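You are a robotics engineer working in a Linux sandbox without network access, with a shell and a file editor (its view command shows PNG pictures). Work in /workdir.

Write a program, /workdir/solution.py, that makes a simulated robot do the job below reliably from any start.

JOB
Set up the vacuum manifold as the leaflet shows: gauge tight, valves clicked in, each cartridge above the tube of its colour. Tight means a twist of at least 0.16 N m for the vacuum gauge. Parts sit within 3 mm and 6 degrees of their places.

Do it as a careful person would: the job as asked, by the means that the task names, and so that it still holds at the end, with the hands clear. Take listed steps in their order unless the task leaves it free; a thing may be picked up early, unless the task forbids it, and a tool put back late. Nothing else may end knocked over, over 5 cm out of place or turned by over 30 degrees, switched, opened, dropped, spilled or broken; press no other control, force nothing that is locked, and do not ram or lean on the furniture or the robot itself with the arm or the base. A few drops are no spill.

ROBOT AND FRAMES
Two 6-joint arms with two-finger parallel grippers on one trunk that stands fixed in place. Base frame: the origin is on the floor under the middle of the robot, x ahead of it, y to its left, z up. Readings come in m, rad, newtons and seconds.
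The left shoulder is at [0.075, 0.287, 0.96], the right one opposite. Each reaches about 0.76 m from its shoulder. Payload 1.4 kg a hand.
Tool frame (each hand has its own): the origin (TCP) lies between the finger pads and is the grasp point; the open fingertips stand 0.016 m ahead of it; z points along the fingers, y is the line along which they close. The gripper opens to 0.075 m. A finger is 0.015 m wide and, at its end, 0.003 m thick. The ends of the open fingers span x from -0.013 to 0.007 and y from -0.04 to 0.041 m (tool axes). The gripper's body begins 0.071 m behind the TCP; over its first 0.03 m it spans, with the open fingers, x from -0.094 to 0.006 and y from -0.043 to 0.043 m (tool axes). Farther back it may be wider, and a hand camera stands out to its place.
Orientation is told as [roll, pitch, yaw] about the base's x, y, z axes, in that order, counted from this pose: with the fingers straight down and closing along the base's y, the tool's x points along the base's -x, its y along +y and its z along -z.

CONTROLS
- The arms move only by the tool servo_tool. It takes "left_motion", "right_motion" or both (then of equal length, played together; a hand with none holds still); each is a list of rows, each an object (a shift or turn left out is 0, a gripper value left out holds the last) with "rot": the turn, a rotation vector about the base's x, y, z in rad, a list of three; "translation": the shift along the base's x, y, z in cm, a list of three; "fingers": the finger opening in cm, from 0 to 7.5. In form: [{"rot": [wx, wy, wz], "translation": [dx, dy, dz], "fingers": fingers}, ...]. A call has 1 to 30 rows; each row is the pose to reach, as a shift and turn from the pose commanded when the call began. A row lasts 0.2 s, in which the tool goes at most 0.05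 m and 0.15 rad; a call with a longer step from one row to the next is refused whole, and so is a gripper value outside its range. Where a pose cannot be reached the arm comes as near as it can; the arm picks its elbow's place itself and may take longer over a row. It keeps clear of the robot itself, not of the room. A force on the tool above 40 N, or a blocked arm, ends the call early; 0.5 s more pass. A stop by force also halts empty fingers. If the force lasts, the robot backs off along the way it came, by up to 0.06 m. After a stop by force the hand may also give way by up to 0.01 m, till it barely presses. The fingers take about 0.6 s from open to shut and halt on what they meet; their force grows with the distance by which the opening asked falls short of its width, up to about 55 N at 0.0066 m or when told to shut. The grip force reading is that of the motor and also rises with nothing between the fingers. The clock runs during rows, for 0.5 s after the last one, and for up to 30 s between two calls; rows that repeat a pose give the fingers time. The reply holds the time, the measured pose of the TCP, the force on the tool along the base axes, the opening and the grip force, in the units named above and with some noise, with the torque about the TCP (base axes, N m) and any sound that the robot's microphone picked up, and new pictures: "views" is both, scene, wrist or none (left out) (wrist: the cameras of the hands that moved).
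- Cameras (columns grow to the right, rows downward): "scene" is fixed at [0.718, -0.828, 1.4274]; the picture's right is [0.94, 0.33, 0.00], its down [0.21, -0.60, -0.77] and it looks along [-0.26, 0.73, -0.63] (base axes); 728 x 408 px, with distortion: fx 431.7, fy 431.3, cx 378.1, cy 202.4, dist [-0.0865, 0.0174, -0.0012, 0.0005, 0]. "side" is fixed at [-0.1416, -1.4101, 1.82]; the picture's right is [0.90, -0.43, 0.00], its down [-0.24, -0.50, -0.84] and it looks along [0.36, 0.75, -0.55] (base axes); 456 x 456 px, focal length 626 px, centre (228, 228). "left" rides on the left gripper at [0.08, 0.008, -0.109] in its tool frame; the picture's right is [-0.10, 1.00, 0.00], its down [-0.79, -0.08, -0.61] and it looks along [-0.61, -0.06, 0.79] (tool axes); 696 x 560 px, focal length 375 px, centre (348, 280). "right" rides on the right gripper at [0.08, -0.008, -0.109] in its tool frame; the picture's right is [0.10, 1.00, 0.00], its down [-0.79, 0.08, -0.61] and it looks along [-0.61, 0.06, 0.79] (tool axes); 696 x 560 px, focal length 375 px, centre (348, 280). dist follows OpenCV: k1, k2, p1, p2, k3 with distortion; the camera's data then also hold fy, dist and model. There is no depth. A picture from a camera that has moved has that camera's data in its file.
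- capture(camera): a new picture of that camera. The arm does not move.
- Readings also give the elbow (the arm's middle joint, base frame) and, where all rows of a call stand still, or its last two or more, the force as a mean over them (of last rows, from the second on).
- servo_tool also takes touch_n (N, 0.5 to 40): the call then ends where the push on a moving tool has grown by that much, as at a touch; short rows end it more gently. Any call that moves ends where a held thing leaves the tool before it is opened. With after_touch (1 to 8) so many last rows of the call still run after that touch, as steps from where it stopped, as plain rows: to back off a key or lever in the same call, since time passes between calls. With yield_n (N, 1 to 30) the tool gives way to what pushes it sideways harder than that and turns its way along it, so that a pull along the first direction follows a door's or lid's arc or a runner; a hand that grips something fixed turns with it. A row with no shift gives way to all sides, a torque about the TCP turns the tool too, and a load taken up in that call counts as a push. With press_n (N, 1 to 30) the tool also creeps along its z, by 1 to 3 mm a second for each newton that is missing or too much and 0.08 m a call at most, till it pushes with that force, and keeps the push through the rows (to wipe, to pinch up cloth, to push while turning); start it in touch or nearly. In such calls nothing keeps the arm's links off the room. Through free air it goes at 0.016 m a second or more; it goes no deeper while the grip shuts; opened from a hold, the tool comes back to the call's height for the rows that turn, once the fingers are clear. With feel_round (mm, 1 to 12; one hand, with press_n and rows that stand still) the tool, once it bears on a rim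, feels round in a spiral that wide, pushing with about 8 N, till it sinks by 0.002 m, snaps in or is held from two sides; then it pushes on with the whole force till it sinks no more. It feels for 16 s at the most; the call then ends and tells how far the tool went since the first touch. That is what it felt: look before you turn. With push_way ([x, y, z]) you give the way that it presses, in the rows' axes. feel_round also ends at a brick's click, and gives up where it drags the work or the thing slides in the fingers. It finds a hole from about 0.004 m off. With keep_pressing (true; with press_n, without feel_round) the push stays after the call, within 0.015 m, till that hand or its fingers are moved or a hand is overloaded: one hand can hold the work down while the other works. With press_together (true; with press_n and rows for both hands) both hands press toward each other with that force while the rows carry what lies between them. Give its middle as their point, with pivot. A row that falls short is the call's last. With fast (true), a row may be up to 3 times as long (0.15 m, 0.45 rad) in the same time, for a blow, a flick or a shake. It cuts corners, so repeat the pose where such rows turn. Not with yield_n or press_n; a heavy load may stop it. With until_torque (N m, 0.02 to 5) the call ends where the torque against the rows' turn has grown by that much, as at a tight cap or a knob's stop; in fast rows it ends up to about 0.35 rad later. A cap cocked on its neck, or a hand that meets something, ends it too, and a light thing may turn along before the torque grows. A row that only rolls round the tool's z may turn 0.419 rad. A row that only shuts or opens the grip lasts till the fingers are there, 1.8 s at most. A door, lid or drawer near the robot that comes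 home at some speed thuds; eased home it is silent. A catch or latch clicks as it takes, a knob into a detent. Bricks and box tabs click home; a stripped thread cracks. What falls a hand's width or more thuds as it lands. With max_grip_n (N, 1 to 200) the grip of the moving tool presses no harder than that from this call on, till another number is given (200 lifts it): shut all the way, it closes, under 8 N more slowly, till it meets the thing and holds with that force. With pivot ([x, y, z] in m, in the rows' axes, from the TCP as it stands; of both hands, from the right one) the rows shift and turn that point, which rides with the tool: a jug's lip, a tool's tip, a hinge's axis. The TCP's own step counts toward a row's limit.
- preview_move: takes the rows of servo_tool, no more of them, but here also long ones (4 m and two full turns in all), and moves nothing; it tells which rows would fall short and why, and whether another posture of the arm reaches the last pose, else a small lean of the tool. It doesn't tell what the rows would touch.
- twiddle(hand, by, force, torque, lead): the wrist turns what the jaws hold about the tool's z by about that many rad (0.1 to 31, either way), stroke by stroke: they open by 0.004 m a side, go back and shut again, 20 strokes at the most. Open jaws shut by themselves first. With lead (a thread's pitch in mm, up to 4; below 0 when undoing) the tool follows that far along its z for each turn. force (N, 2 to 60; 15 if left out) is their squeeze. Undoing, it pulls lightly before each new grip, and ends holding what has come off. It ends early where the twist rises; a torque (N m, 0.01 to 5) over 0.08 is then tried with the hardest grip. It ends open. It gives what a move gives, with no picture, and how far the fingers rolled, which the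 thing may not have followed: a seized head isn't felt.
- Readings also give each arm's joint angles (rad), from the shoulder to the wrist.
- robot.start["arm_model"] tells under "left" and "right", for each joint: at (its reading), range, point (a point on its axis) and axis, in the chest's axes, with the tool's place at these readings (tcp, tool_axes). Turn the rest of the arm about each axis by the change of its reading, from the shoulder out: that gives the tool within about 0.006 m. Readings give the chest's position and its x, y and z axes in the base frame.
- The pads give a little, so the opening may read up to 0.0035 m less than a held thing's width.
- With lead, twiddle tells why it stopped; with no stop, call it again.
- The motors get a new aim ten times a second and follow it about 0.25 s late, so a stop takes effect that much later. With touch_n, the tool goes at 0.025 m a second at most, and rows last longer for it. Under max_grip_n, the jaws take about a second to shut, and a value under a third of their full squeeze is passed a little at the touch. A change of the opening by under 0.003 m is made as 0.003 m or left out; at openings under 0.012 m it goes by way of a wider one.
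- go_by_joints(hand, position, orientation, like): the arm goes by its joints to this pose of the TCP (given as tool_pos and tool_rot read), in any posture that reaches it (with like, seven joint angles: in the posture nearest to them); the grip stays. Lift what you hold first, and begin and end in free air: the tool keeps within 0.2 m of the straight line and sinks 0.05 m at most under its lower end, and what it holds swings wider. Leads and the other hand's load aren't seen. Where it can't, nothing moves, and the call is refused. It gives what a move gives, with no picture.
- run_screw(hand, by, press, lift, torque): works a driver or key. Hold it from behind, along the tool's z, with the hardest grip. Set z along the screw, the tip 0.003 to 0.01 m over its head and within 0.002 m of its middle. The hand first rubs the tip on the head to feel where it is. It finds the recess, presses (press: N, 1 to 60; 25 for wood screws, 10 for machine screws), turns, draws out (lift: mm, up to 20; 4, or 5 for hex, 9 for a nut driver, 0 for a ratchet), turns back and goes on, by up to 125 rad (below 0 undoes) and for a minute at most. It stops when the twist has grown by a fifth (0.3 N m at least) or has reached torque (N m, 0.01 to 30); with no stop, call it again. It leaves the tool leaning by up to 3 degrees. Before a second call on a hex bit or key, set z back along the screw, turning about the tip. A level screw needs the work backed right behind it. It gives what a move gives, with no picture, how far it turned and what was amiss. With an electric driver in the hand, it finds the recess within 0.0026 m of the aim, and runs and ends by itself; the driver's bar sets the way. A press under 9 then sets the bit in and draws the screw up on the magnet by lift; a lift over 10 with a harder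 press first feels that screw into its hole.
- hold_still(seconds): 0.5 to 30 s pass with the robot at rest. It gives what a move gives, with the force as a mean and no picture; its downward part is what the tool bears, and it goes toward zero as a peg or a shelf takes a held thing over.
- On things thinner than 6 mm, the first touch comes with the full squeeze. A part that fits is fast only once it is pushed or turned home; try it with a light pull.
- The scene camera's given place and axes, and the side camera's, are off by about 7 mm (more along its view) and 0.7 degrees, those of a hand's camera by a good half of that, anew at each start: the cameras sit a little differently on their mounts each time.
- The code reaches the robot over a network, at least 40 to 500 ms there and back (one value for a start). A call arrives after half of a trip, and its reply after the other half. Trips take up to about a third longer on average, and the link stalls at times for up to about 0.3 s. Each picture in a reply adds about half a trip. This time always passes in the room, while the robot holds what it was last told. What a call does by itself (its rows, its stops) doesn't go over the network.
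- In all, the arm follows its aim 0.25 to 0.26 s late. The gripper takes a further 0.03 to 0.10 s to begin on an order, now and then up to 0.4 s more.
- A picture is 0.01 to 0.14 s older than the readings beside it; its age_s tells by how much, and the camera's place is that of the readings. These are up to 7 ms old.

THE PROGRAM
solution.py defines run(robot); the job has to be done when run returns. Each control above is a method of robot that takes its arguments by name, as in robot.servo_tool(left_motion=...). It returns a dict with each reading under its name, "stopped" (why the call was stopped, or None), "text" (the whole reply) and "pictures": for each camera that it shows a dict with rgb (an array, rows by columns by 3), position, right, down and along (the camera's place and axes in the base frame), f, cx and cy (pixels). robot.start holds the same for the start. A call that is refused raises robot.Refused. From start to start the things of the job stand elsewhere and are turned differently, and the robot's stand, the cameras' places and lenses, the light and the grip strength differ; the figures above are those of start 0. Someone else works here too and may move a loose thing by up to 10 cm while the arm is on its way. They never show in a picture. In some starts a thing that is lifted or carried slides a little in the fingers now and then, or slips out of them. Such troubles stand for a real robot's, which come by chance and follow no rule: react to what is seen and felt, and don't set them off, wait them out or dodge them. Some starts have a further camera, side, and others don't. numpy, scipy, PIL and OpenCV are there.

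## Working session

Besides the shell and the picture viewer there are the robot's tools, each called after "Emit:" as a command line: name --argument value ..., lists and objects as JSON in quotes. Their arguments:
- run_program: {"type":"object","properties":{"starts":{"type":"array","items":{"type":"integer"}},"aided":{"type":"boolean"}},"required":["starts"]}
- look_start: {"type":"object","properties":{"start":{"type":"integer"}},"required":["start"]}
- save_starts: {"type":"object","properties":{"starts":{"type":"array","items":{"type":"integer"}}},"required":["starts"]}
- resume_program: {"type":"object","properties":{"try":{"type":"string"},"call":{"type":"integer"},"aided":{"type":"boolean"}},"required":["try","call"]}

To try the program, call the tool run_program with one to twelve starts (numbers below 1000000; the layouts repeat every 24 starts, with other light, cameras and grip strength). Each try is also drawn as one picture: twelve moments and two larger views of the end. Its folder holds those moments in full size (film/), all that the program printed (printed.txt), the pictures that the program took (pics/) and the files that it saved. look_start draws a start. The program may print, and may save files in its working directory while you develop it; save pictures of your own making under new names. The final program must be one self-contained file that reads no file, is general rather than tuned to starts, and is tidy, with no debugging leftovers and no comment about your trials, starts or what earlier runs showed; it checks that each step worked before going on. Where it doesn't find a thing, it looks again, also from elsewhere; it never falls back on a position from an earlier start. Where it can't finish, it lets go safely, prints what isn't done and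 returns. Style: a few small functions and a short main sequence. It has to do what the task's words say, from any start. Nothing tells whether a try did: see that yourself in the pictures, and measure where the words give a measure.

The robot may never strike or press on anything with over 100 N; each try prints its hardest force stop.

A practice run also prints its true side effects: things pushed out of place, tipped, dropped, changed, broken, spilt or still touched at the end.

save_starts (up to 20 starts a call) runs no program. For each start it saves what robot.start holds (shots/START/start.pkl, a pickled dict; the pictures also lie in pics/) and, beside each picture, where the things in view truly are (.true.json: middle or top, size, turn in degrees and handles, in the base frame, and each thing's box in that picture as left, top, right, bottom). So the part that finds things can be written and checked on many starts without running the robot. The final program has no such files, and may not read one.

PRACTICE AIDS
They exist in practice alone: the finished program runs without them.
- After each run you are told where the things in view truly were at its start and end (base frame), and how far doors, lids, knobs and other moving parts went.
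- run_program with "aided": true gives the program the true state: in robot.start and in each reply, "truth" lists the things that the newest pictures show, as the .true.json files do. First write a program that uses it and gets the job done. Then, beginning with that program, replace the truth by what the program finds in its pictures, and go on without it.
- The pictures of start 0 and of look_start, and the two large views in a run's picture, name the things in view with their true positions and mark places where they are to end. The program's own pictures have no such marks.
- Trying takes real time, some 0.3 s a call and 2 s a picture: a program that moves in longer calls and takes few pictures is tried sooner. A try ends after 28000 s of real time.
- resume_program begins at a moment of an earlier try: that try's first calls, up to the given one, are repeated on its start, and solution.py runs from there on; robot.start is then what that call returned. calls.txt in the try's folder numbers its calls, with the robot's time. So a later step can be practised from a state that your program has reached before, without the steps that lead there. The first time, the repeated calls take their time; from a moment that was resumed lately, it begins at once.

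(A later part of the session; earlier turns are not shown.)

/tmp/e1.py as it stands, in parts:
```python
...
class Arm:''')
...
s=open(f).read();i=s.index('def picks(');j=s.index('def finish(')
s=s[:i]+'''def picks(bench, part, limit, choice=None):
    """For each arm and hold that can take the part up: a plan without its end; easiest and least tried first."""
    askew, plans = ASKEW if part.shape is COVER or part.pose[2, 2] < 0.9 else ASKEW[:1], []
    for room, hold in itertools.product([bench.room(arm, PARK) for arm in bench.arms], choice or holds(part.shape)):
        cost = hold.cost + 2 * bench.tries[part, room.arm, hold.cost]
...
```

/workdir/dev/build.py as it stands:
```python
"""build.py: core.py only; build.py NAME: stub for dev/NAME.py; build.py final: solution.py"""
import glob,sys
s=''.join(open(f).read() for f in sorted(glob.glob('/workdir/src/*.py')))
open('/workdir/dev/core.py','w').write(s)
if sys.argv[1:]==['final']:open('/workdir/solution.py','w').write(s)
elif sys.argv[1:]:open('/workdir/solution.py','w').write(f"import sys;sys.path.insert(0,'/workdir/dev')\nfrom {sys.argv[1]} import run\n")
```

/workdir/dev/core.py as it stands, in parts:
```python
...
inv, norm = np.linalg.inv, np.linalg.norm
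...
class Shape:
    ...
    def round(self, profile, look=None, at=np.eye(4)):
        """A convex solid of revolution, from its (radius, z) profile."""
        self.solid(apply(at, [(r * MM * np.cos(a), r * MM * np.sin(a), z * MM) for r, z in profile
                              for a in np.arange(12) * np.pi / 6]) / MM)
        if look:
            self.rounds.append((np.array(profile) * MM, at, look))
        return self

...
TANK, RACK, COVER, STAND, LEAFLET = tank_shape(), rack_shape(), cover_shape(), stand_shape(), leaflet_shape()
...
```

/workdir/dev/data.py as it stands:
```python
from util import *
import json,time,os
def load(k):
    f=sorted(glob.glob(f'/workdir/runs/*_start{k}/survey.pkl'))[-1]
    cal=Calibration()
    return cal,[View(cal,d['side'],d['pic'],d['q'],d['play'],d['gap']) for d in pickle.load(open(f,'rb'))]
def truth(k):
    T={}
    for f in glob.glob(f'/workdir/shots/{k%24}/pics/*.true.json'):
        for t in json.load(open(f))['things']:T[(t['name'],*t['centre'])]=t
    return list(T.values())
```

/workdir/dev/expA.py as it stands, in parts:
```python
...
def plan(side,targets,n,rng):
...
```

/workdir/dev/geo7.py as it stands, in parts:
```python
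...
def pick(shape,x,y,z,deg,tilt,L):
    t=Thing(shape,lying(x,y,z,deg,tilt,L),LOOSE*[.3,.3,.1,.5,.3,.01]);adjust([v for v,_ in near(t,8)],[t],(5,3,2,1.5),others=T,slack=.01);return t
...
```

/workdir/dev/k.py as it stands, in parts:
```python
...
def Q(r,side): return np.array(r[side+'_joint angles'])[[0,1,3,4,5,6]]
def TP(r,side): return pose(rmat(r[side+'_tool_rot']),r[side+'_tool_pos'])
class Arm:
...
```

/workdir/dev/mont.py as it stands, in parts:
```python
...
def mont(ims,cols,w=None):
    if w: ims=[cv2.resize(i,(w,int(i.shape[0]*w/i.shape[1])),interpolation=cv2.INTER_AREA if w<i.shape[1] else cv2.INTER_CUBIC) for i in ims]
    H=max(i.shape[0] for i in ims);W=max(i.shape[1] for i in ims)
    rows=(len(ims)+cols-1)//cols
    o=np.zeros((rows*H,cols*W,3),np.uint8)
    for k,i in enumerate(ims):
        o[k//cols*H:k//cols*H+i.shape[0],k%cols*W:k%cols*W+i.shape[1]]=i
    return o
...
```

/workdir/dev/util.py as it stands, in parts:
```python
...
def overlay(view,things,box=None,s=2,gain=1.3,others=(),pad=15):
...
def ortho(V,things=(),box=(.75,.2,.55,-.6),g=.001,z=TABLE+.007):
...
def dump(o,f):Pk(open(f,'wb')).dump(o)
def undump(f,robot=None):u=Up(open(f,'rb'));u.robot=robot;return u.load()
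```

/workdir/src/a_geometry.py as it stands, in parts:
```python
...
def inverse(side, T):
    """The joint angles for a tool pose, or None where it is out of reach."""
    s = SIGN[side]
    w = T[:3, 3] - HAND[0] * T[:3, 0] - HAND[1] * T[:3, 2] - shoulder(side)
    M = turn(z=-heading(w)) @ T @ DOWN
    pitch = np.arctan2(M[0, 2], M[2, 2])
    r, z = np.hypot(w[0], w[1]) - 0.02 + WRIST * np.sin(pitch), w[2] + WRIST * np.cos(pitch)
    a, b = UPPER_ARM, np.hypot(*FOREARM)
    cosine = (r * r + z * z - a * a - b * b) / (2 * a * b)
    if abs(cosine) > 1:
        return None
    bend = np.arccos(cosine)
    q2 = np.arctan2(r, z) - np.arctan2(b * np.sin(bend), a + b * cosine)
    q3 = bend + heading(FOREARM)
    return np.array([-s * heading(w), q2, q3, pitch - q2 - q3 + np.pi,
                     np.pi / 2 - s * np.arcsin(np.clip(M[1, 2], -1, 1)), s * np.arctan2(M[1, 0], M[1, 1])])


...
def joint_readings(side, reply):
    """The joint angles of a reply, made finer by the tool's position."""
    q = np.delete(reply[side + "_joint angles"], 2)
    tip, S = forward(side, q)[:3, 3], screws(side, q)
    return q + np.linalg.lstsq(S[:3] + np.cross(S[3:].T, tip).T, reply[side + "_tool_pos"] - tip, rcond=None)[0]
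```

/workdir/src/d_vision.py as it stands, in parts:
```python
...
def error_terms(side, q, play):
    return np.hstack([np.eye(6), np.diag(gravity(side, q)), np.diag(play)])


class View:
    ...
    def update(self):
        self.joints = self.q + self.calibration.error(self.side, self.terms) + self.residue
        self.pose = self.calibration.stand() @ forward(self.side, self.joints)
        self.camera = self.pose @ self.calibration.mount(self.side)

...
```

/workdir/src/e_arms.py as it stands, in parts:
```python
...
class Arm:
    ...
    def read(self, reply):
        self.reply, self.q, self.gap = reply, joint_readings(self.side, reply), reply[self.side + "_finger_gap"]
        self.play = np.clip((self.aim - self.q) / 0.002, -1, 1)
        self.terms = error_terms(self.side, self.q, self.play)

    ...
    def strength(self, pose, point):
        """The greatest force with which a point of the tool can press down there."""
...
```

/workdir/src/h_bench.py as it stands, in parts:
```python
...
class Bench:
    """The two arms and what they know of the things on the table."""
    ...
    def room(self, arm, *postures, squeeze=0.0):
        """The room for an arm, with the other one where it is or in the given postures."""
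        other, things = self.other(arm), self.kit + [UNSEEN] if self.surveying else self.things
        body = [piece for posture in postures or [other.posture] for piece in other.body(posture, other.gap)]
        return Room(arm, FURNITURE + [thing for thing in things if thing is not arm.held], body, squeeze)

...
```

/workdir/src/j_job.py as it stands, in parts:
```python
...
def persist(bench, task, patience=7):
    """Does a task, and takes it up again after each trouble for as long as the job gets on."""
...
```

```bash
    for bearing, dip, roll, distance in random.uniform((0, 0.15, 0, 0.17), (2 * np.pi, 1.3, 2 * np.pi, 0.45), (4000, 4)):
        ray = np.array([np.cos(bearing) * np.cos(dip), np.sin(bearing) * np.cos(dip), -np.sin(dip)])
        yield frame(UP, ray, target - distance * ray) @ turn(z=roll) @ turn(x=-0.36)


def confirmed(views, thing, things):
    """Whether the views still show a thing where it was."""
    others = [other for other in things if other is not thing]
    again = fitted(views, Thing(thing.shape, thing.pose, freedom(thing.shape)), others)
    if again.match > 0.5:
        thing.local = again.local
    return again.match > 0.5


def take_stock(bench):
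    """Looks the table over and finds anew each loose thing that is missing or has moved."""
    views = bench.survey()
    for found in calibrate(views) if not bench.things else ():
        bench.kit[KIT.index(found.shape)] = found
    for shape in dict.fromkeys(KIT):
        loose = sorted((thing for thing in bench.kit if thing.shape is shape and not thing.holder), key=lambda thing: not thing.lost)
        if missing := [thing for thing in loose if thing.lost or not confirmed(views, thing, bench.things)]:
            others = [thing for thing in bench.things if thing.root not in missing]
            for thing, found in zip(missing, search(views, shape, others, [thing.pose for thing in missing])):
                log("found", shape.name, found.match, found.centre, found.pose[2, 2], (found.centre - thing.centre) * (thing.centre[2] > TABLE) / MM)
                thing.local, thing.lost = found.local, False
    log("stock", len(views), "missing", [thing.shape.name for thing in bench.kit if thing.lost], stock=views)
EOF
cat > src/i_handling.py <<'EOF'


# ---------------------------------------------------------------- taking up

IN_HAND = np.array([0.004, 0.0005, 0.004, 0.02, 0.15, 0.02])
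END_FOR_END = shift(z=40 * MM) @ turn(x=np.pi)
LEAST_MATCH, LIGHT_GRIP, FULL_GRIP = 0.4, 25, 200


def plan_for(bench, part, goal):
    """The easiest plan that brings a part to the goal, or None; and all the ways to take it up."""
    for pick_limit, limit in (5, 8), (25, 14):
        ways = picks(bench, part, pick_limit)
        if plan := finish(ways, part.shape, goal, limit):
            break
    return plan, ways


def spot(bench, arm, part):
    """Fits a part to a close look; gives the motion from where it was thought to be."""
    before, views, part.doubt = part.pose, [bench.look(arm)], UPRIGHT
    bench.refit(arm, views, [part])
    if part.shape is VALVE and before[2, 2] < 0.9:
        reconsider(views, part, [before @ END_FOR_END], bench.things)
        bench.refit(arm, views, [part])
    log("spot", part.match, part.seen, (part.pose - before)[:3, 3] / MM, np.degrees(rotvec(part.pose @ inv(before))), views=views, things=[part])
    if part.match < LEAST_MATCH:
        part.local = part.local @ inv(part.pose) @ before
        if part.shape is not TANK:
            part.lose()
        raise Astray(f"the {part.shape.name} isn't where it was")
    return part.pose @ inv(before)


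def approach(bench, part, plan):
    """Brings the hand to a part as planned, by a look from close by; gives its station there."""
    if any(arm.held for arm in bench.arms):
        raise NoWay("a hand is still full")
    arm, pick = plan.room.arm, plan.pick
    log("plan", part.shape.name, arm.side, plan.cost, plan.hold.point / MM, plan.hold.cost, plan.pick.cost)
    bench.tries[part, arm, plan.hold.cost] += 1
    arm.opening, arm.heard = min(pick.opening, OPEN), ""
    bench.travel(arm, arm.reach(pick.tool @ shift(z=-BACK)))
    moved = spot(bench, arm, part)
    tool = moved @ pick.tool
    if norm((tool - pick.tool)[:3, 3]) > 12 * MM or norm(rotvec(moved)) > 0.25:
        raise Trouble(f"the {part.shape.name} lies otherwise than it seemed")
    arm.glide(tool @ shift(z=-BACK / 2), calm=False)
    arm.settle(tool, 1.5 * MM)
    return pick._replace(tool=tool, part=moved @ pick.part)


def grasp(bench, part, plan, force):
    arm, pick = plan.room.arm, approach(bench, part, plan)
    arm.grip(0, force)
    log("grip", arm.gap / MM, (arm.pose - pick.tool)[:3, 3] / MM)
    if abs(arm.gap - plan.hold.width) > 4 * MM:
        let_go(arm, pick.opening)
        raise Astray(f"the grip on the {part.shape.name} failed")
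    return arm, pick


def let_go(arm, opening):
    """Opens the hand where it is, without strain, and draws it back."""
    tool, arm.droop = arm.pose, np.zeros(6)
    arm.glide(tool, calm=False)
    arm.grip(opening)
    arm.glide(tool @ shift(z=-BACK), calm=False)


def lift(bench, arm):
    arm.glide(shift(z=rise_from(bench.things, arm.held.pose)) @ arm.pose, calm=False)


def take(bench, part, plan):
    arm, _ = grasp(bench, part, plan, FULL_GRIP if part.shape in (RACK, COVER) else LIGHT_GRIP)
    part.local, part.holder, part.doubt, arm.held = inv(plan.hold.grip), arm, IN_HAND, part
    lift(bench, arm)
    bench.refit(arm, views := [bench.look(arm)], [])
    log("in hand", arm.gap / MM, part.match, part.seen, (part.local - inv(plan.hold.grip))[:3, 3] / MM, np.degrees(rotvec(part.local @ plan.hold.grip)), views=views, things=[part])
    return arm


def fetch(bench, shape, goal):
    """Takes up a loose part of this shape in a way that suits the goal; gives the arm."""
    for arm in bench.arms:
        if arm.held and arm.held.shape is shape:
            return arm
    for _ in range(4):
        options = []
        for part in sorted(bench.loose(shape), key=lambda part: sum(bench.tries[key] for key in bench.tries if part in key)):
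            plan, ways = plan_for(bench, part, goal)
            if plan:
                return take(bench, part, plan)
            options.append((ways[0].cost if ways else np.inf, part, ways))
        relocate(bench, *min(options, key=COST)[1:])
    raise Trouble(f"no grip on the {shape.name} suits its place")


# ---------------------------------------------------------------- putting in

ASIDE = np.vstack([np.zeros(3), 1.5 * MM * circle(4)])
PROUD = {GAUGE: 4.3 * MM, VALVE: 1 * MM}
SNUG = np.array([0.0003, 0.0003, 0.0003, 0.005, 0.005, 0.001])


def put_station(bench, arm, goal):
    """How the arm gets what it holds to the goal, or None."""
    grip, room = inv(arm.held.local), bench.room(arm, PARK, squeeze=2 * MM)
    return station(room, arm.held.shape, goal, Hold(0, grip, grip[:3, 3], arm.gap), np.inf)


def landmarks(base):
    """The things by which a seat is found in the pictures."""
    things = [base.holder, base] if base.shape is VALVE else [base]
    for thing, doubt in zip(things, (KNOWN, SNUG)):
        thing.doubt = doubt
    return things


def line_up(bench, arm, base, seat, depth):
    """Brings the held part over its seat, by the cameras of both hands; gives the tool's station, or None."""
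    part, other, marks = arm.held, bench.other(arm), landmarks(base)
    if not (put := put_station(bench, arm, base.pose @ seat)):
        raise NoWay(f"the {part.shape.name} lies badly in the hand")
    seat, rise, over = inv(base.pose) @ put.part, rise_from(bench.things, put.part), shift(z=depth + 12 * MM)
    coming = [arm.reach(pose) for pose in (shift(z=rise) @ put.tool, put.tool, put.tool @ shift(z=-BACK))]
    bench.travel(arm, coming[0])
    arm.glide(over @ put.tool)
    foot = part.shape.skin[part.shape.skin[:, 2] < 30 * MM]
    mouth = np.vstack([apply(shift(z=z) @ put.part, foot[::1 + len(foot) // 20]) for z in (0, depth)])
    bench.observe(other, mouth, coming, mouth.mean(0) - (arm.pose @ MOUNTS[arm.side])[:3, 3], (part, *marks))
    for _ in range(4):
        bench.refit(arm, views := [bench.look(arm), bench.look(other)], marks)
        tool, miss = base.pose @ seat @ inv(part.local), inv(over @ base.pose @ seat) @ part.pose
        log("line up", part.match, [mark.match for mark in marks], miss[:3, 3] / MM, np.degrees(rotvec(miss)), "vs plan", (tool - put.tool)[:3, 3] / MM, views=views, things=[part, *marks])
        if marks[0].match < LEAST_MATCH:
            raise Astray(f"the {marks[0].shape.name} isn't where it was")
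        if part.match < 0.3:
            raise NoWay(f"it isn't clear how the {part.shape.name} lies in the hand")
        if norm((tool - put.tool)[:3, 3]) > 12 * MM or norm(rotvec(tool @ inv(put.tool))) > 0.15:
            break
        arm.settle(over @ tool, 1.5 * MM)
        if norm(miss[:3, 3]) < 3 * MM:
            return put._replace(tool=tool, part=base.pose @ seat)
    return None


def lower(arm, put, depth):
    """Lowers the held part into its seat, a little aside each time that it catches; tells whether it is in."""
    def above():
        return (arm.held.pose - put.part)[2, 3]

    def sinks(tool, height):
        for push in None, (-2 * UP, arm.held.local[:3, 3]):
            arm.glide(shift(z=height) @ tool, push=push, step=4 * MM)
            log("  lowered", height, bool(push), (arm.held.pose - put.part)[:3, 3] / MM, np.degrees(rotvec(arm.held.pose @ inv(put.part))))
            if above() < max(height + 2 * MM, PROUD.get(arm.held.shape, 0)) + 2 * MM * bool(push or height > 0):
                return True
        return False

    for aside in ASIDE:
        tool = shift(*aside) @ put.tool
        if all(sinks(tool, height) for height in (depth - 9 * MM, -MM)[depth < 15 * MM:]):
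            return True
        arm.glide(shift(z=above() + 4 * MM) @ tool)
    arm.glide(shift(z=depth + 12 * MM) @ put.tool, calm=False)
    return False


def insert(bench, arm, base, seat, depth):
    """Puts the held part into a seat of that depth; gives the tool's station."""
    for _ in range(4):
        if (put := line_up(bench, arm, base, seat, depth)) and lower(arm, put, depth):
            return put
    raise NoWay(f"the {arm.held.shape.name} doesn't go in")


# ---------------------------------------------------------------- setting aside

SPARE_AREA = np.array([[0.31, -0.46], [0.60, 0.44]])


def spare_places(bench, part, keep_clear=()):
    """Free places for a part, those first where it lies best for the next grip."""
    others = [thing for thing in bench.things if thing is not part] + list(keep_clear)
    if part.shape in TUBES:
        slots = (bench.loose(STAND)[0].pose @ slot for slot in SLOTS)
        yield from (slot for slot in slots if overlap(Thing(part.shape, slot), others) < 0.4)
        return
    heights = np.array([thing.pose[2, 3] - TABLE + thing.shape.bounds[1, 2] * max(thing.pose[2, 2], 0.2) for thing in others])
    needs, places = 15 * MM + heights.clip(max=0.11) * (0.1 if part.shape in (COVER, RACK) else 0.7), []
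    for x, y, yaw in bench.random.uniform((*SPARE_AREA[0], -np.pi), (*SPARE_AREA[1], np.pi), (3000, 3)):
        out = min((np.array([x, y, 0.96]) - shoulder(side) for side in SIGN), key=norm)
        best = bench.kit[KIT.index(TANK)].pose[:3, 0] if part.shape in (COVER, RACK) else unit(out)
        awry = 0 if part.shape is GAUGE else 1 - best @ turn(z=yaw)[:3, 0]
        places.append((4 * awry + ((norm(out) - 0.38) / 0.1) ** 2, shift(x, y) @ turn(z=yaw) @ resting(part.shape)))
    for _, place in sorted(places, key=COST):
        points = apply(place, part.shape.skin[::3])
        inside = (points[:, :2] > SPARE_AREA[0] - 20 * MM).all() and (points[:, :2] < SPARE_AREA[1] + 20 * MM).all()
        if inside and all(other.distance(points, need).min() >= need for other, need in zip(others, needs)):
            yield place


def set_down(bench, arm, places):
    """Leaves what the arm holds at the first of the places that it can reach."""
    part = arm.held
    if not (put := next((put for put in map(partial(put_station, bench, arm), places) if put and put.cost < 12), None)):
        raise NoWay(f"there is no place for the {part.shape.name}")
    if part.shape in TUBES:
        stand = bench.loose(STAND)[0]
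        put = insert(bench, arm, stand, inv(stand.pose) @ put.part, 16 * MM)
    else:
        bench.travel(arm, arm.reach(shift(z=25 * MM) @ put.tool))
        bench.refit(arm, [bench.look(arm)], [])
        arm.glide(put.part @ inv(part.local))
    part.local, part.holder, arm.held = put.part, None, None
    let_go(arm, put.opening)
    log("set down", part.shape.name, part.centre)


def relocate(bench, part, ways, keep_clear=()):
    """Moves a part to where it is out of the way and easier to take."""
    for place in spare_places(bench, part, keep_clear) if ways else ():
        if plan := finish(ways, part.shape, place, ways[0].cost + 5):
            return set_down(bench, take(bench, part, plan), itertools.chain([place], spare_places(bench, part, keep_clear)))
    raise Astray(f"no hand gets at the {part.shape.name}")


# ---------------------------------------------------------------- sliding the tank

WORK_DISTANCE, NEAR_ENOUGH = 0.40, 25 * MM


def inspect(bench, tank):
    """Looks at the tank and at all that is mounted on it with both cameras."""
    parts = [thing for thing in bench.things if thing.root is tank]
    points = np.vstack([apply(part.pose, part.shape.skin[::60]) for part in parts])
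    for arm in bench.arms:
        bench.observe(arm, points, but=parts)
    for part in parts:
        part.doubt = SNUG if part.mounted else UPRIGHT
    bench.refit(bench.arms[0], views := [bench.look(arm) for arm in bench.arms], parts)
    log("inspect", tank.pose[:2, 3], np.degrees(heading(tank.pose[:3, 0])), [(part.shape.name[:7], round(part.match, 2), part.seen) for part in parts], views=views, things=parts)
    if max(part.match for part in parts if part.shape in (TANK, COVER)) < LEAST_MATCH:
        raise Astray("the tank isn't where it was")
    for part in parts:
        if part.shape in CARTRIDGES and part.seen > 20 and part.match < 0.25:
            part.lose()
            raise Astray(f"the {part.shape.name} has left its valve")


def slide(bench, arm, tank, goal, force, opening):
    """Slides the tank, which the hand grips or touches, over the table to the goal."""
    start, way = arm.pose, (goal - tank.pose)[:3, 3] * (1, 1, 0)
    arm.glide(shift(*way) @ start, calm=False, push=(force * unit(way), np.zeros(3)), step=5 * MM)
    log("slid", way / MM, (arm.pose - start)[:3, 3] / MM, np.degrees(rotvec(arm.pose @ inv(start))))
    tank.local = shift(*(arm.pose - start)[:2, 3]) @ tank.pose
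    let_go(arm, opening)
    inspect(bench, tank)


def draw_near(bench, tank):
    """Draws the tank towards the robot, so that the hands reach its top and the parts behind it."""
    stands = [thing for thing in bench.things if thing.shape is STAND]
    ghosts = (Thing(TANK, shift(x=-way) @ tank.pose) for way in np.arange(0, tank.pose[0, 3] - WORK_DISTANCE, 5 * MM))
    lane = list(itertools.takewhile(lambda ghost: all(separation(stand, ghost) > 8 * MM for stand in stands), ghosts))
    if len(lane) * 5 * MM < NEAR_ENOUGH:
        return
    lane, bench.home = lane[::-6], tank.pose if bench.home is None else bench.home
    for part in [thing for thing in bench.things if thing.shape in (*SLIM, GAUGE, COVER) and not thing.holder]:
        need = (8 if part.shape is COVER else 22) * MM
        if separation(part, lane[0]) < need or min(separation(part, ghost) for ghost in lane) < 6 * MM:
            relocate(bench, part, picks(bench, part, 25), lane)
    if not (plan := plan_for(bench, tank, lane[0].pose)[0]):
        raise Astray("no hand gets at the tank")
    arm, pick = grasp(bench, tank, plan, FULL_GRIP)
    slide(bench, arm, tank, lane[0].pose, 9.5, pick.opening)


def separation(one, other):
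    return other.distance(apply(one.pose, one.shape.skin)).min()


def touches(way):
    """The ways to set the shut fingertips before the tank's wall, to push it straight that way (in its axes)."""
    outward = -np.sign(way[1])
    point = np.array([np.clip(-47.5 * way[0] / abs(way[1]), -80, 80), 47.5 * outward, 50]) * MM
    before = shift(*point) @ turn(z=-outward * np.pi / 2) @ shift(x=-10 * MM)
    return [Hold(2 * yaw ** 2 + (lean - 1.2) ** 2, before @ turn(z=yaw) @ turn(y=-lean) @ DOWN @ turn(z=spin) @ shift(z=-16 * MM), point, 0)
            for yaw in (0, -0.4, 0.4, -0.8, 0.8) for lean in (0.5, 0.7, 0.9, 1.1) for spin in (0, -0.8, 0.8, -1.57, 1.57)]


def push_back(bench):
    """Pushes the tank back to where it stood."""
    if bench.home is None:
        return
    tank = bench.loose(TANK)[0]
    for _ in range(3):
        if norm(way := (bench.home - tank.pose)[:3, 3]) < NEAR_ENOUGH:
            return
        plans = [(plan.cost + strain(plan.room.arm, shift(*way) @ plan.pick.tool, 0), plan)
                 for plan in picks(bench, tank, 25, touches(way @ tank.pose[:3, :3]))]
        cost, plan = min(plans, key=COST, default=(np.inf, None))
        if cost == np.inf:
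            raise Astray("no hand gets at the tank")
        arm, pick = plan.room.arm, approach(bench, tank, plan._replace(pick=plan.pick._replace(opening=2 * MM)))
        arm.glide(shift(*10 * MM * unit(way)) @ pick.tool, calm=False)
        slide(bench, arm, tank, bench.home, 12, pick.opening)
EOF
cat > src/j_job.py <<'EOF'


# ---------------------------------------------------------------- making parts fast

TIGHT, CLEAR_OF_GAUGE = 0.2, 46 * MM


def leave(bench, arm, part, put):
    part.fast = True


def push_home(bench, arm, part, put):
    arm.press((inv(put.tool) @ put.part)[:3, 3], 8)
    part.fast = True


def click(bench, arm, part, put):
    """Presses a valve till it snaps in, if this grip is strong enough for that."""
    tip = (inv(put.tool) @ put.part)[:3, 3]
    try:
        for force in (25, 32) if arm.strength(arm.pose, tip) > 24 else ():
            if "snap" not in arm.heard:
                arm.grip(0)
                arm.press(tip, force)
                log("pressed", "snap" in arm.heard, (arm.pose - put.tool)[:3, 3] / MM, arm.gap / MM)
    finally:
        part.fast = "snap" in arm.heard


def arc(room, put, way):
    """The tool's poses as it turns one way about the part's axis, as far as it freely can."""
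    poses = []
    for angle in np.arange(0.1, 1.6, 0.1):
        pose = put.part @ turn(z=way * angle) @ inv(put.part) @ put.tool
        posture = room.arm.solve(pose)
        if posture is None or room.arm.leeway(posture).min() < 0.15 or room.gaps(posture, CLEAR_OF_GAUGE).min() < MM:
            break
        poses.append(pose)
    return poses


def screw(bench, arm, part, put):
    """Turns the gauge on, stroke by stroke, till it stands a twist well over what is asked for."""
    def twists(force):
        arm.grip(CLEAR_OF_GAUGE)
        arm.glide(*stroke[::-1], calm=False)
        if force:
            arm.grip(0, force)
        for half in np.array_split(stroke, 2):
            arm.glide(*half, calm=False)
            yield arm.reply[arm.side + "_wrist_torque"][2]

    bench.travel(bench.other(arm), PARK)
    room = bench.room(arm)
    onward = [put.tool] + arc(room, put, -1)
    stroke = arc(room, put, 1)[::-1] + onward
    log("stroke", len(stroke), len(onward))
    arm.glide(*onward, calm=False)
    if len(stroke) < 6:
        return
    friction = np.array(list(twists(0)))
    for turned in np.arange(0, 6, 0.1 * (len(stroke) - 1) / (2 * np.pi)):
        twist = list(twists(max(28, 7 * turned))) - friction
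        log("twist", turned, friction, twist, arm.gap / MM, (arm.pose - stroke[-1])[:3, 3] / MM)
        part.fast = arm.gap > 30 * MM and twist.min() > TIGHT
        if part.fast or arm.gap < 30 * MM:
            return


def regrip(bench, part):
    """Grips a part in its seat anew; a valve so that the arm can press hard."""
    def weakness(plan):
        return 30 - min(30, plan.room.arm.strength(plan.pick.tool, inv(plan.hold.grip)[:3, 3])) if part.shape is VALVE else 0

    if not (plans := picks(bench, part, 25)):
        raise Astray(f"no hand gets at the {part.shape.name}")
    return grasp(bench, part, min(plans, key=lambda plan: plan.cost + weakness(plan)), FULL_GRIP)


def check_seat(bench, arm, part):
    """Sees whether a part that was let go sits at its place."""
    seat, part.doubt = shift(*np.multiply(part.place, MM)), SEATED
    views, part.local = [bench.look(arm), bench.look(bench.other(arm))], seat
    bench.refit(arm, views, [*landmarks(part.holder), part])
    miss = inv(seat) @ part.local
    log("seated", part.shape.name, part.fast, part.match, part.seen, miss[:3, 3] / MM, np.degrees(rotvec(miss)), views=views, things=[part, part.holder])
    if part.match < 0.3 or not part.shape in (GAUGE, VALVE) and (norm(miss[:3, 3]) > 4 * MM or miss[2, 2] < np.cos(0.12)):
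        part.lose()
        raise Astray(f"the {part.shape.name} doesn't sit at its place")
    part.local = seat


# ---------------------------------------------------------------- the job

def mount(bench, shape, base, place, depth, fasten=leave):
    """Sees to it that a part of this shape sits fast at a place (mm) of the base; gives the part."""
    part, seat = next((thing for thing in bench.kit if thing.holder is base and thing.place == place), None), shift(*np.multiply(place, MM))
    for _ in range(3):
        if part and part.fast:
            return part
        keep("mount", shape.name)
        if part:
            arm, put = regrip(bench, part)
        else:
            arm = fetch(bench, shape, base.pose @ seat)
            part, put = arm.held, insert(bench, arm, base, seat, depth * MM)
            part.local, part.holder, part.place, arm.held = seat, base, place, None
        fasten(bench, arm, part, put)
        let_go(arm, max(put.opening, arm.opening))
        check_seat(bench, arm, part)
    raise Trouble(f"the {shape.name} isn't fast")


def assemble(bench):
    """The steps of the leaflet; those that are done are passed over."""
    tank = bench.loose(TANK)[0]
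    rack = mount(bench, RACK, tank, (0, 0, 11), 98)
    draw_near(bench, tank)
    for tube, x in zip(TUBES, PLACES):
        mount(bench, tube, rack, (x, 0, 4), 48)
    cover = mount(bench, COVER, tank, (0, 0, 83), 26)
    mount(bench, GAUGE, cover, (110, 0, 42), 8.5, screw)
    valves = [mount(bench, VALVE, cover, (x, 0, 42), 9, click) for x in PLACES]
    for cartridge, valve in zip(CARTRIDGES, valves):
        mount(bench, cartridge, valve, (0, 0, 21), 10, push_home)
    keep("assembled")
    inspect(bench, tank)


def look_round(bench):
    take_stock(bench)
    if any(thing.lost for thing in bench.kit):
        take_stock(bench)


def empty_hands(bench):
    for arm in bench.arms:
        if arm.held:
            set_down(bench, arm, spare_places(bench, arm.held))


def park(bench):
    for arm in bench.arms:
        bench.travel(arm, PARK)


def recover(bench, trouble):
    """Frees the hands from what they are at, and deals with the trouble's cause."""
    for arm in bench.arms:
        with suppress(NoWay):
            if arm.held:
                lift(bench, arm)
            elif not arm.opening:
                let_go(arm, arm.gap + 14 * MM)
    if isinstance(trouble, Astray):
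        take_stock(bench)
    if isinstance(trouble, NoWay):
        empty_hands(bench)


def persist(bench, task, patience=7):
    """Does a task, and takes it up again after each trouble for as long as the job gets on."""
    failures, trouble = Counter(), None
    while True:
        try:
            if trouble:
                recover(bench, trouble)
            return task(bench)
        except Trouble as new:
            trouble, done, bench.surveying = new, sum(thing.fast for thing in bench.kit), False
            failures[done] += 1
            log("TROUBLE", type(trouble).__name__, trouble, trouble=trouble)
            print(f"{task.__name__}: {trouble}")
            if failures[done] == patience:
                print(f"{task.__name__}: given up")
                return recover_quietly(bench)


def recover_quietly(bench):
    with suppress(Trouble):
        recover(bench, None)


def run(robot):
    bench = Bench(robot)
    for task in look_round, assemble, empty_hands, push_back, park:
        persist(bench, task)
    if left := [thing.shape.name for thing in bench.kit if not thing.fast and thing.shape not in (TANK, STAND, LEAFLET)]:
        print("Not done:", ", ".join(left))
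EOF
cat dev/ed.py; cat dev/mont.py; grep -h "F \[" runs/029*/log.txt | head -30 | cut -c1-200
```

```text
def sub(f,a,b,n=1):
    f='/workdir/src/'+f;s=open(f).read();assert s.count(a)>=1,(f,a);open(f,'w').write(s.replace(a,b) if n==0 else s.replace(a,b,n))
import cv2,numpy as np,sys
def mont(ims,cols,w=None):
    if w: ims=[cv2.resize(i,(w,int(i.shape[0]*w/i.shape[1])),interpolation=cv2.INTER_AREA if w<i.shape[1] else cv2.INTER_CUBIC) for i in ims]
    H=max(i.shape[0] for i in ims);W=max(i.shape[1] for i in ims)
    rows=(len(ims)+cols-1)//cols
    o=np.zeros((rows*H,cols*W,3),np.uint8)
    for k,i in enumerate(ims):
        o[k//cols*H:k//cols*H+i.shape[0],k%cols*W:k%cols*W+i.shape[1]]=i
    return o
if __name__=='__main__':
    out=sys.argv[1];cols=int(sys.argv[2]);w=int(sys.argv[3])
    ims=[]
    for f in sys.argv[4:]:
        i=cv2.imread(f); 
        if i is None: continue
        cv2.putText(i,'/'.join(f.split('/')[-3:])[-30:],(3,14),0,0.5,(0,255,255),1); ims.append(i)
    cv2.imwrite(out,mont(ims,cols,w or None))
[385 892s 152s] above [-0.46  0.42 10.74] [-0.05 -0.1  -0.13] F [-0.2, 0.7, -0.9] bias [-0.  0. -0.  0. -0. -0.] []
[386 895s 162s] down [1.23 1.54 2.92] [0.04 0.05 0.28] F [0.3, 0.0, -0.3] bias [-0.  0. -0.  0. -0. -0.] []
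[387 898s 170s] 2N [0.91 0.7  0.89] [-0.04 -0.    0.07] F [-1.5, -1.3, 3.0] bias [-0.    0.01  0.   -0.01  0.03 -0.  ] []
[388 899s 173s] 4 [ 1.18  1.4  -0.14] [ 0.19 -0.32  0.01] F [0.7, 0.3, 3.9] bias [-0.    0.02  0.01 -0.01  0.07 -0.01] []
[389 900s 175s] 6 [ 1.93  2.9  -1.06] [ 0.39 -0.35  0.19] F [-0.6, -0.2, 7.3] bias [-0.    0.02  0.01 -0.02  0.1  -0.01] []
[390 901s 177s] 8 [ 2.09  3.47 -1.49] [ 0.5  -0.41  0.18] F [-1.4, -0.8, 7.7] bias [-0.    0.03  0.01 -0.03  0.13 -0.01] []
[391 902s 180s] 10 [ 1.91  3.33 -1.7 ] [ 0.62 -0.46  0.1 ] F [-0.6, -1.5, 9.9] bias [-0.    0.04  0.02 -0.04  0.17 -0.01] []
[392 903s 183s] 12 [ 1.08  1.03 -2.02] [ 0.74 -0.57 -0.33] F [1.3, 1.1, 12.5] bias [-0.    0.05  0.02 -0.04  0.2  -0.01] []
[393 904s 186s] 15 [ 1.26  2.2  -2.56] [ 0.86 -0.69 -0.37] F [0.4, 0.0, 14.7] bias [-0.    0.06  0.03 -0.05  0.25 -0.01] []
[394 905s 189s] 18 [ 1.6   2.96 -3.18] [ 0.97 -0.85 -0.35] F [0.5, 0.2, 18.4] bias [-0.    0.07  0.03 -0.07  0.3  -0.01] []
[395 906s 192s] 22 [ 1.16  3.04 -4.7 ] [ 1.26 -1.02 -0.45] F [0.5, 1.3, 21.3] bias [-0.    0.09  0.04 -0.08  0.37 -0.02] ['heard: snap']
[396 907s 195s] 26 [ 1.9   5.33 -5.25] [ 1.49 -0.97 -0.24] F [-0.5, -0.2, 25.2] bias [-0.    0.1   0.05 -0.1   0.43 -0.02] []
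[397 908s 200s] rest [ 1.18  1.66 -0.07] [-0.07 -0.75 -0.2 ] F [1.4, -0.6, 0.3] bias [-0.  0. -0.  0. -0. -0.] []
[430 989s 351s] above [ 1.55  0.01 14.59] [ 0.13 -0.47 -0.01] F [-0.8, -1.0, -0.1] bias [-0.   -0.   -0.01  0.01 -0.   -0.  ] []
[431 992s 359s] down [ 0.16 -0.02  3.89] [ 0.14 -0.28  0.15] F [-1.7, -1.7, -0.1] bias [-0.   -0.   -0.01  0.01 -0.   -0.  ] []
[432 996s 367s] 2N [ 0.41 -0.4   1.76] [0.21 0.19 0.06] F [1.2, -0.2, 2.3] bias [-0.    0.01 -0.    0.01  0.03 -0.01] []
[433 996s 370s] 4 [ 2.88 -2.74  0.16] [ 0.08 -0.17 -0.31] F [-2.6, -1.3, 2.5] bias [-0.    0.03  0.01  0.02  0.07 -0.01] []
[434 997s 373s] 6 [ 0.51 -0.74 -0.67] [-0.16 -0.38  0.01] F [-0.2, -0.1, 5.6] bias [-0.    0.04  0.01  0.03  0.1  -0.01] []
[435 998s 377s] 8 [ 2.59 -2.56 -1.97] [-0.42 -0.38 -0.13] F [-3.4, -1.5, 6.9] bias [-0.    0.05  0.02  0.03  0.13 -0.01] []
[436 999s 380s] 10 [ 1.5  -1.74 -2.49] [-0.58 -0.57  0.  ] F [0.2, -0.3, 8.7] bias [-0.    0.06  0.03  0.04  0.17 -0.01] []
[437 1000s 383s] 12 [ 1.39 -1.78 -3.  ] [-0.68 -0.51  0.01] F [0.1, -0.7, 10.4] bias [-0.    0.08  0.03  0.04  0.2  -0.01] []
[438 1001s 385s] 15 [ 1.75 -2.8  -4.51] [-1.14 -0.56  0.04] F [-4.2, -1.4, 13.6] bias [-0.    0.1   0.04  0.05  0.25 -0.01] []
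[439 1002s 389s] 18 [ 1.34 -2.4  -5.01] [-1.11 -0.76  0.03] F [1.9, 0.5, 17.7] bias [-0.    0.11  0.06  0.06  0.3  -0.02] []
[440 1004s 394s] rest [ 2.26 -1.31  7.93] [ 0.07 -0.74  0.15] F [2.8, 0.7, 0.3] bias [-0.   -0.   -0.01  0.01 -0.   -0.  ] []Traceback (most recent call last):
  File "/tmp/e1.py", line 4, in <module>
    sub(f,'''    lost = suspect = fast = False
    ~~~^^^^^^^^^^^^^^^^^^^^^^^^^^^^^^^^^^^^^^^
        match = seen = 0
        ^^^^^^^^^^^^^^^^
    ...<2 lines>...
        place = None
        ^^^^^^^^^^^^
    ''')
    ^^^^
  File "/workdir/dev/ed.py", line 2, in sub
    f='/workdir/src/'+f;s=open(f).read();assert s.count(a)>=1,(f,a);open(f,'w').write(s.replace(a,b) if n==0 else s.replace(a,b,n))
                          ~~~~^^^
FileNotFoundError: [Errno 2] No such file or directory: '/workdir/src//workdir/src/d_vision.py'
```

```bash
cd /workdir; cat > dev/ed.py <<'EOF'
def sub(f,a,b,n=1):
    f=f if f[0]=='/' else '/workdir/src/'+f;s=open(f).read();assert s.count(a)>=1,(f,a);open(f,'w').write(s.replace(a,b) if n==0 else s.replace(a,b,n))
EOF
python3 /tmp/e1.py
cat > dev/harness.py <<'EOF'
from data import *
import traceback
class Proxy:
    def __init__(s,robot):s._r=robot;s.last=robot.start;s.n=0;s.start=robot.start;s.Refused=robot.Refused
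    def __getattr__(s,name):
        f=getattr(s._r,name)
        def call(**k):
            r=f(**k);s.n+=1;s.last=r if 't' in r else s.last
            if r.get('stopped'):log('STOP',r['stopped'])
            for l in r['text'].split('\n'):
                if l.startswith('heard'):log('  ',l)
            return r
        return call
def which(robot):
    p=np.r_[robot.start['left_tool_pos'],robot.start['right_tool_pos']]
    return min(range(24),key=lambda k:norm(p-np.r_[(d:=pickle.load(open(f'/workdir/shots/{k}/start.pkl','rb')))['left_tool_pos'],d['right_tool_pos']]))
def stocked(robot,k):
    cal,B=undump(f'/workdir/dev/x{k}.pkl')
    b=Bench(robot);b.calibration.values=cal.values;b.surveys=1
    for t in B:
        i=next(i for i,o in enumerate(b.kit) if o.shape is t.shape and o.lost);b.kit[i]=t
    return b
T0=time.time();CUR={}
def fmt(x):
    if isinstance(x,np.ndarray):return '['+' '.join('%g'%v for v in np.round(x,3 if np.abs(x).max()<1 else 1))+']'
    if isinstance(x,(list,tuple)):return '('+' '.join(map(fmt,x))+')'
    return '%g'%round(float(x),3 if abs(x)<.1 else 2) if isinstance(x,(float,np.floating)) else str(x)
def log(*a,views=None,things=None,stock=None,trouble=None):
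    r=CUR['robot'];b=CUR['bench']
    line=' '.join(map(fmt,('[%d %ds %ds %ds]'%(r.n,getattr(r,'last',{}).get('t',0),time.time()-T0,time.process_time()),*a)))
    if trouble:line+=' @ '+'<'.join(f.name for f in traceback.extract_tb(trouble.__traceback__)[::-1])
    open('log.txt','a').write(line+'\n')
    if views:
        ims=[overlay(v,things,s=620,others=b.things,pad=25) for v in views];cv2.imwrite('o%04d.jpg'%r.n,mont(ims,2))
    if stock:
        cv2.imwrite('stock%04d.jpg'%r.n,ortho(stock,b.things,box=(.78,.2,.58,-.6),g=.0015))
core.log=log
def keep(name,*extra):
    b,r=CUR['bench'],CUR['robot'];dump((b,r.n),'ck%04d.pkl'%r.n);log('CHECKPOINT',name,*extra)
core.keep=keep
def begin(robot,ck=None,stock=False):
    """fresh start (with stored stock), or a resumed one"""
    t=robot.start.get('t',-1);robot=Proxy(robot)
    if ck:b,robot.n=undump(glob.glob('/workdir/runs/%s_*/ck%s.pkl'%tuple(ck.split('/')))[0],robot)
    elif t==0:b=stocked(robot,which(robot)) if stock else Bench(robot)
    else:
        for f in sorted(glob.glob('/workdir/runs/*/ck*.pkl'),reverse=True):
            try:b,n=undump(f,robot)
            except Exception:continue
            if min(abs(a.reply['t']-t) for a in b.arms)<1e-6 and all(norm(np.subtract(a.reply[a.side+'_tool_pos'],robot.start[a.side+'_tool_pos']))<.004 for a in b.arms):break
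        else:raise Exception('no checkpoint')
        robot.n=n;print('from',f)
    CUR.update(bench=b,robot=robot);cv2.setNumThreads(1)
    return b
_refit=Bench.refit
def refit(b,arm,views,things,*a,**k):
    if CUR.get('record',1):dump((b,arm,views,things,CUR['robot'].last.get('truth')),'fit%04d.pkl'%CUR['robot'].n)
    return _refit(b,arm,views,things,*a,**k)
Bench.refit=refit
_survey=Bench.survey
def survey(b):
    v=_survey(b)
    if CUR.get('record',1):dump((b,v),'sv%04d.pkl'%CUR['robot'].n)
    return v
Bench.survey=survey
def tru(name,near=None,cam='scene'):
    r=CUR['robot'];T=[t for t in r.capture(camera=cam).get('truth',[]) if name in t['name']]
    if near is not None:T=sorted(T,key=lambda t:norm(t['centre']-near))[:1]
    return [(t['centre'],t['yaw'],t['tilt']) for t in T]
def brief(r):
    return ' | '.join(l for l in r['text'].split('\n') if not any(k in l for k in('joint angles','elbow','chest','tool_rot','tool_pos')))
EOF
cat > dev/job.py <<'EOF'
from harness import *
def tasks(b):
    for task in ((look_round,) if not b.surveys else ())+(assemble,empty_hands,push_back,park):persist(b,task)
    log('END',[t.shape.name for t in b.kit if not t.fast and t.shape not in (TANK,STAND,LEAFLET)])
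def run(robot):tasks(begin(robot))
EOF
cat > dev/fake.py <<'EOF'
"""logic test without the simulator"""
from harness import *
import job,traceback
class Fake:
    def __init__(s,k):s.start=pickle.load(open(f'/workdir/shots/{k}/start.pkl','rb'))
S={}
def play_rows(a,aims,look=False,**o):
    S['t']+=.2*len(aims)+.7;S['p']+=look
    a.aim=np.array(aims[-1]);a.q=a.aim-a.bias;a.terms=error_terms(a.side,a.q,np.zeros(6));a.gap=a.opening if a.opening>0 else S.get('w',0) if not a.held else a.gap
    a.reply={a.side+'_wrist_torque':[0,0,.5*(a.opening==0)]};a.heard+='snap'*(np.abs(np.array(aims)-a.aim).max()>.12 and sys._getframe(1).f_code.co_name=='press')
Arm.play_rows=play_rows
Bench.look=lambda b,a:a.play_rows([a.aim],True)
def rf(b,a,v,things,*x,**k):
    for t in things+[a.held]*bool(a.held):t.match=.9
Bench.refit=rf
core.reconsider=lambda *a:0
core.take_stock=lambda b:0
_g=core.approach
def g(b,p,plan):
    S['w']=plan.hold.width;S['o'].append('%s%s%d'%(p.shape.name.split()[-1][:2],plan.room.arm.side[0].upper(),plan.cost))
    if p.mounted:S['o'][-1]+='F%d'%plan.room.arm.strength(plan.pick.tool,inv(plan.hold.grip)[:3,3])
    return _g(b,p,plan)
core.approach=g
def lg(*a,trouble=None,**k):
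    if a[0]=='set down':S['o'].append('v')
    if a[0]=='stroke':S['o'].append('S%d/%d'%a[1:])
    if trouble:
        S['o'].append('\n   !!%s @%s\n'%(trouble,'<'.join(f.name for f in traceback.extract_tb(trouble.__traceback__)[:1:-1])));S['f']+=1
        if S['f']==1:dump((S['b'],0),f'fail{S["k"]}.pkl')
        if S['f']>3:raise KeyError
core.log=lg
core.keep=lambda *a:0
core.print=lambda *a:0
if __name__=='__main__':
  for k in map(int,sys.argv[1:]):
    b=stocked(Fake(k),k);S.update(t=0,o=[],p=0,f=0,b=b,k=k);t0=time.time()
    try:
        for task in assemble,empty_hands,push_back,park:persist(b,task)
    except KeyError:pass
    print(k,*S['o'],'sim %d pics %d cpu %d'%(S['t'],S['p'],time.time()-t0),flush=True)
EOF
python3 dev/build.py; cd dev; export OMP_NUM_THREADS=1; (timeout 500 python3 fake.py 1 4 > /tmp/f1.txt 2>&1 & timeout 500 python3 fake.py 2 7 > /tmp/f2.txt 2>&1; wait); cat /tmp/f1.txt /tmp/f2.txt
```

```text
Traceback (most recent call last):
  File "/workdir/dev/fake.py", line 38, in <module>
    for task in assemble,empty_hands,push_back,park:persist(b,task)
                                                    ~~~~~~~^^^^^^^^
  File "/workdir/dev/core.py", line 1792, in persist
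    return task(bench)
  File "/workdir/dev/core.py", line 1741, in assemble
    rack = mount(bench, RACK, tank, (0, 0, 11), 98)
  File "/workdir/dev/core.py", line 1729, in mount
    arm = fetch(bench, shape, base.pose @ seat)
  File "/workdir/dev/core.py", line 1409, in fetch
    return take(bench, part, plan)
  File "/workdir/dev/core.py", line 1391, in take
    arm, _ = grasp(bench, part, plan, FULL_GRIP if part.shape in (RACK, COVER) else LIGHT_GRIP)
             ~~~~~^^^^^^^^^^^^^^^^^^^^^^^^^^^^^^^^^^^^^^^^^^^^^^^^^^^^^^^^^^^^^^^^^^^^^^^^^^^^^
  File "/workdir/dev/core.py", line 1369, in grasp
    arm, pick = plan.room.arm, approach(bench, part, plan)
                               ~~~~~~~~^^^^^^^^^^^^^^^^^^^
  File "/workdir/dev/fake.py", line 22, in g
    return _g(b,p,plan)
  File "/workdir/dev/core.py", line 1359, in approach
    moved = spot(bench, arm, part)
  File "/workdir/dev/core.py", line 1336, in spot
    before, views, part.doubt = part.pose, [bench.look(arm)], UPRIGHT
                                            ~~~~~~~~~~^^^^^
  File "/workdir/dev/fake.py", line 12, in <lambda>
    Bench.look=lambda b,a:a.play_rows([a.aim],True)
                          ~~~~~~~~~~~^^^^^^^^^^^^^^
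  File "/workdir/dev/fake.py", line 10, in play_rows
    a.reply={a.side+'_wrist_torque':[0,0,.5*(a.opening==0)]};a.heard+='snap'*(np.abs(np.array(aims)-a.aim).max()>.12 and sys._getframe(1).f_code.co_name=='press')
                                                                      ~~~~~~^^~~~~~~~~~~~~~~~~~~~~~~~~~~~~~~~~~~~~~~~~~~~~~~~~~~~~~~~~~~~~~~~~~~~~~~~~~~~~~~~~~~~~
TypeError: can't multiply sequence by non-int of type 'numpy.bool'
Traceback (most recent call last):
  File "/workdir/dev/fake.py", line 38, in <module>
    for task in assemble,empty_hands,push_back,park:persist(b,task)
                                                    ~~~~~~~^^^^^^^^
  File "/workdir/dev/core.py", line 1792, in persist
    return task(bench)
  File "/workdir/dev/core.py", line 1741, in assemble
    rack = mount(bench, RACK, tank, (0, 0, 11), 98)
  File "/workdir/dev/core.py", line 1729, in mount
    arm = fetch(bench, shape, base.pose @ seat)
  File "/workdir/dev/core.py", line 1409, in fetch
    return take(bench, part, plan)
  File "/workdir/dev/core.py", line 1391, in take
    arm, _ = grasp(bench, part, plan, FULL_GRIP if part.shape in (RACK, COVER) else LIGHT_GRIP)
             ~~~~~^^^^^^^^^^^^^^^^^^^^^^^^^^^^^^^^^^^^^^^^^^^^^^^^^^^^^^^^^^^^^^^^^^^^^^^^^^^^^
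  File "/workdir/dev/core.py", line 1369, in grasp
    arm, pick = plan.room.arm, approach(bench, part, plan)
                               ~~~~~~~~^^^^^^^^^^^^^^^^^^^
  File "/workdir/dev/fake.py", line 22, in g
    return _g(b,p,plan)
  File "/workdir/dev/core.py", line 1359, in approach
    moved = spot(bench, arm, part)
  File "/workdir/dev/core.py", line 1336, in spot
    before, views, part.doubt = part.pose, [bench.look(arm)], UPRIGHT
                                            ~~~~~~~~~~^^^^^
  File "/workdir/dev/fake.py", line 12, in <lambda>
    Bench.look=lambda b,a:a.play_rows([a.aim],True)
                          ~~~~~~~~~~~^^^^^^^^^^^^^^
  File "/workdir/dev/fake.py", line 10, in play_rows
    a.reply={a.side+'_wrist_torque':[0,0,.5*(a.opening==0)]};a.heard+='snap'*(np.abs(np.array(aims)-a.aim).max()>.12 and sys._getframe(1).f_code.co_name=='press')
                                                                      ~~~~~~^^~~~~~~~~~~~~~~~~~~~~~~~~~~~~~~~~~~~~~~~~~~~~~~~~~~~~~~~~~~~~~~~~~~~~~~~~~~~~~~~~~~~~
TypeError: can't multiply sequence by non-int of type 'numpy.bool'
```

```bash
cd /workdir/dev; sed -i "s/a.heard+='snap'\*(.*/a.heard+='snap'*(sys._getframe(1).f_code.co_name=='press')/" fake.py; export OMP_NUM_THREADS=1; (timeout 500 python3 fake.py 1 4 > /tmp/f1.txt 2>&1 & timeout 500 python3 fake.py 2 7 > /tmp/f2.txt 2>&1; wait); tail -n 20 /tmp/f1.txt /tmp/f2.txt
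```

```text
==> /tmp/f1.txt <==
1 raL0 taL0 tuR0 tuR0 tuR0 tuR0 tuR0 coL2 gaR0 S29/14 vaR4 vaL0F34 vaR3 vaR0F33 vaR3 vaR6 vaR7 caR1 caR1 caR3 caL7 caR3 taL0 sim 1002 pics 122 cpu 116
4 raL0 vaR3 v taL0 tuR1 tuR0 tuR0 tuR0 tuR0 coL3 gaL0 S22/7 vaR10 vaL0F34 vaR1 vaL0F34 vaR3 vaL0F34 vaR4 vaL0F34 vaR3 v vaR4 vaL0F34 caL3 caL1 
   !!the left arm finds no free way @route<travel<line_up<insert<mount
 v caL1 caR2 caR3 caR1 taR0 sim 1161 pics 140 cpu 115

==> /tmp/f2.txt <==
2 raL0 taR0 tuR0 tuR0 tuR0 tuR0 tuR0 coL9 gaL0 S21/6 
   !!the left arm can't reach that far @reach<glide<let_go<mount
 vaL1 vaR2 vaL0F34 vaR10 vaL0F34 vaR7 vaL0F34 vaR8 caR13 caR2 caR1 caR1 caR1 taR0 sim 1004 pics 123 cpu 115
7 raL0 vaL2 v vaR1 v taL0 tuR0 tuR0 tuR0 tuR0 tuR0 coL1 gaL0 S30/15 
   !!the left arm can't reach that far @reach<glide<let_go<mount
 vaR2 
   !!the left arm finds no free way @route<travel<line_up<insert<mount
 v vaR1 
   !!the left arm finds no free way @route<travel<approach<g<grasp<take<fetch<mount
 vaR7 
   !!the left arm finds no free way @route<travel<approach<g<grasp<take<fetch<mount
 sim 505 pics 58 cpu 49
```

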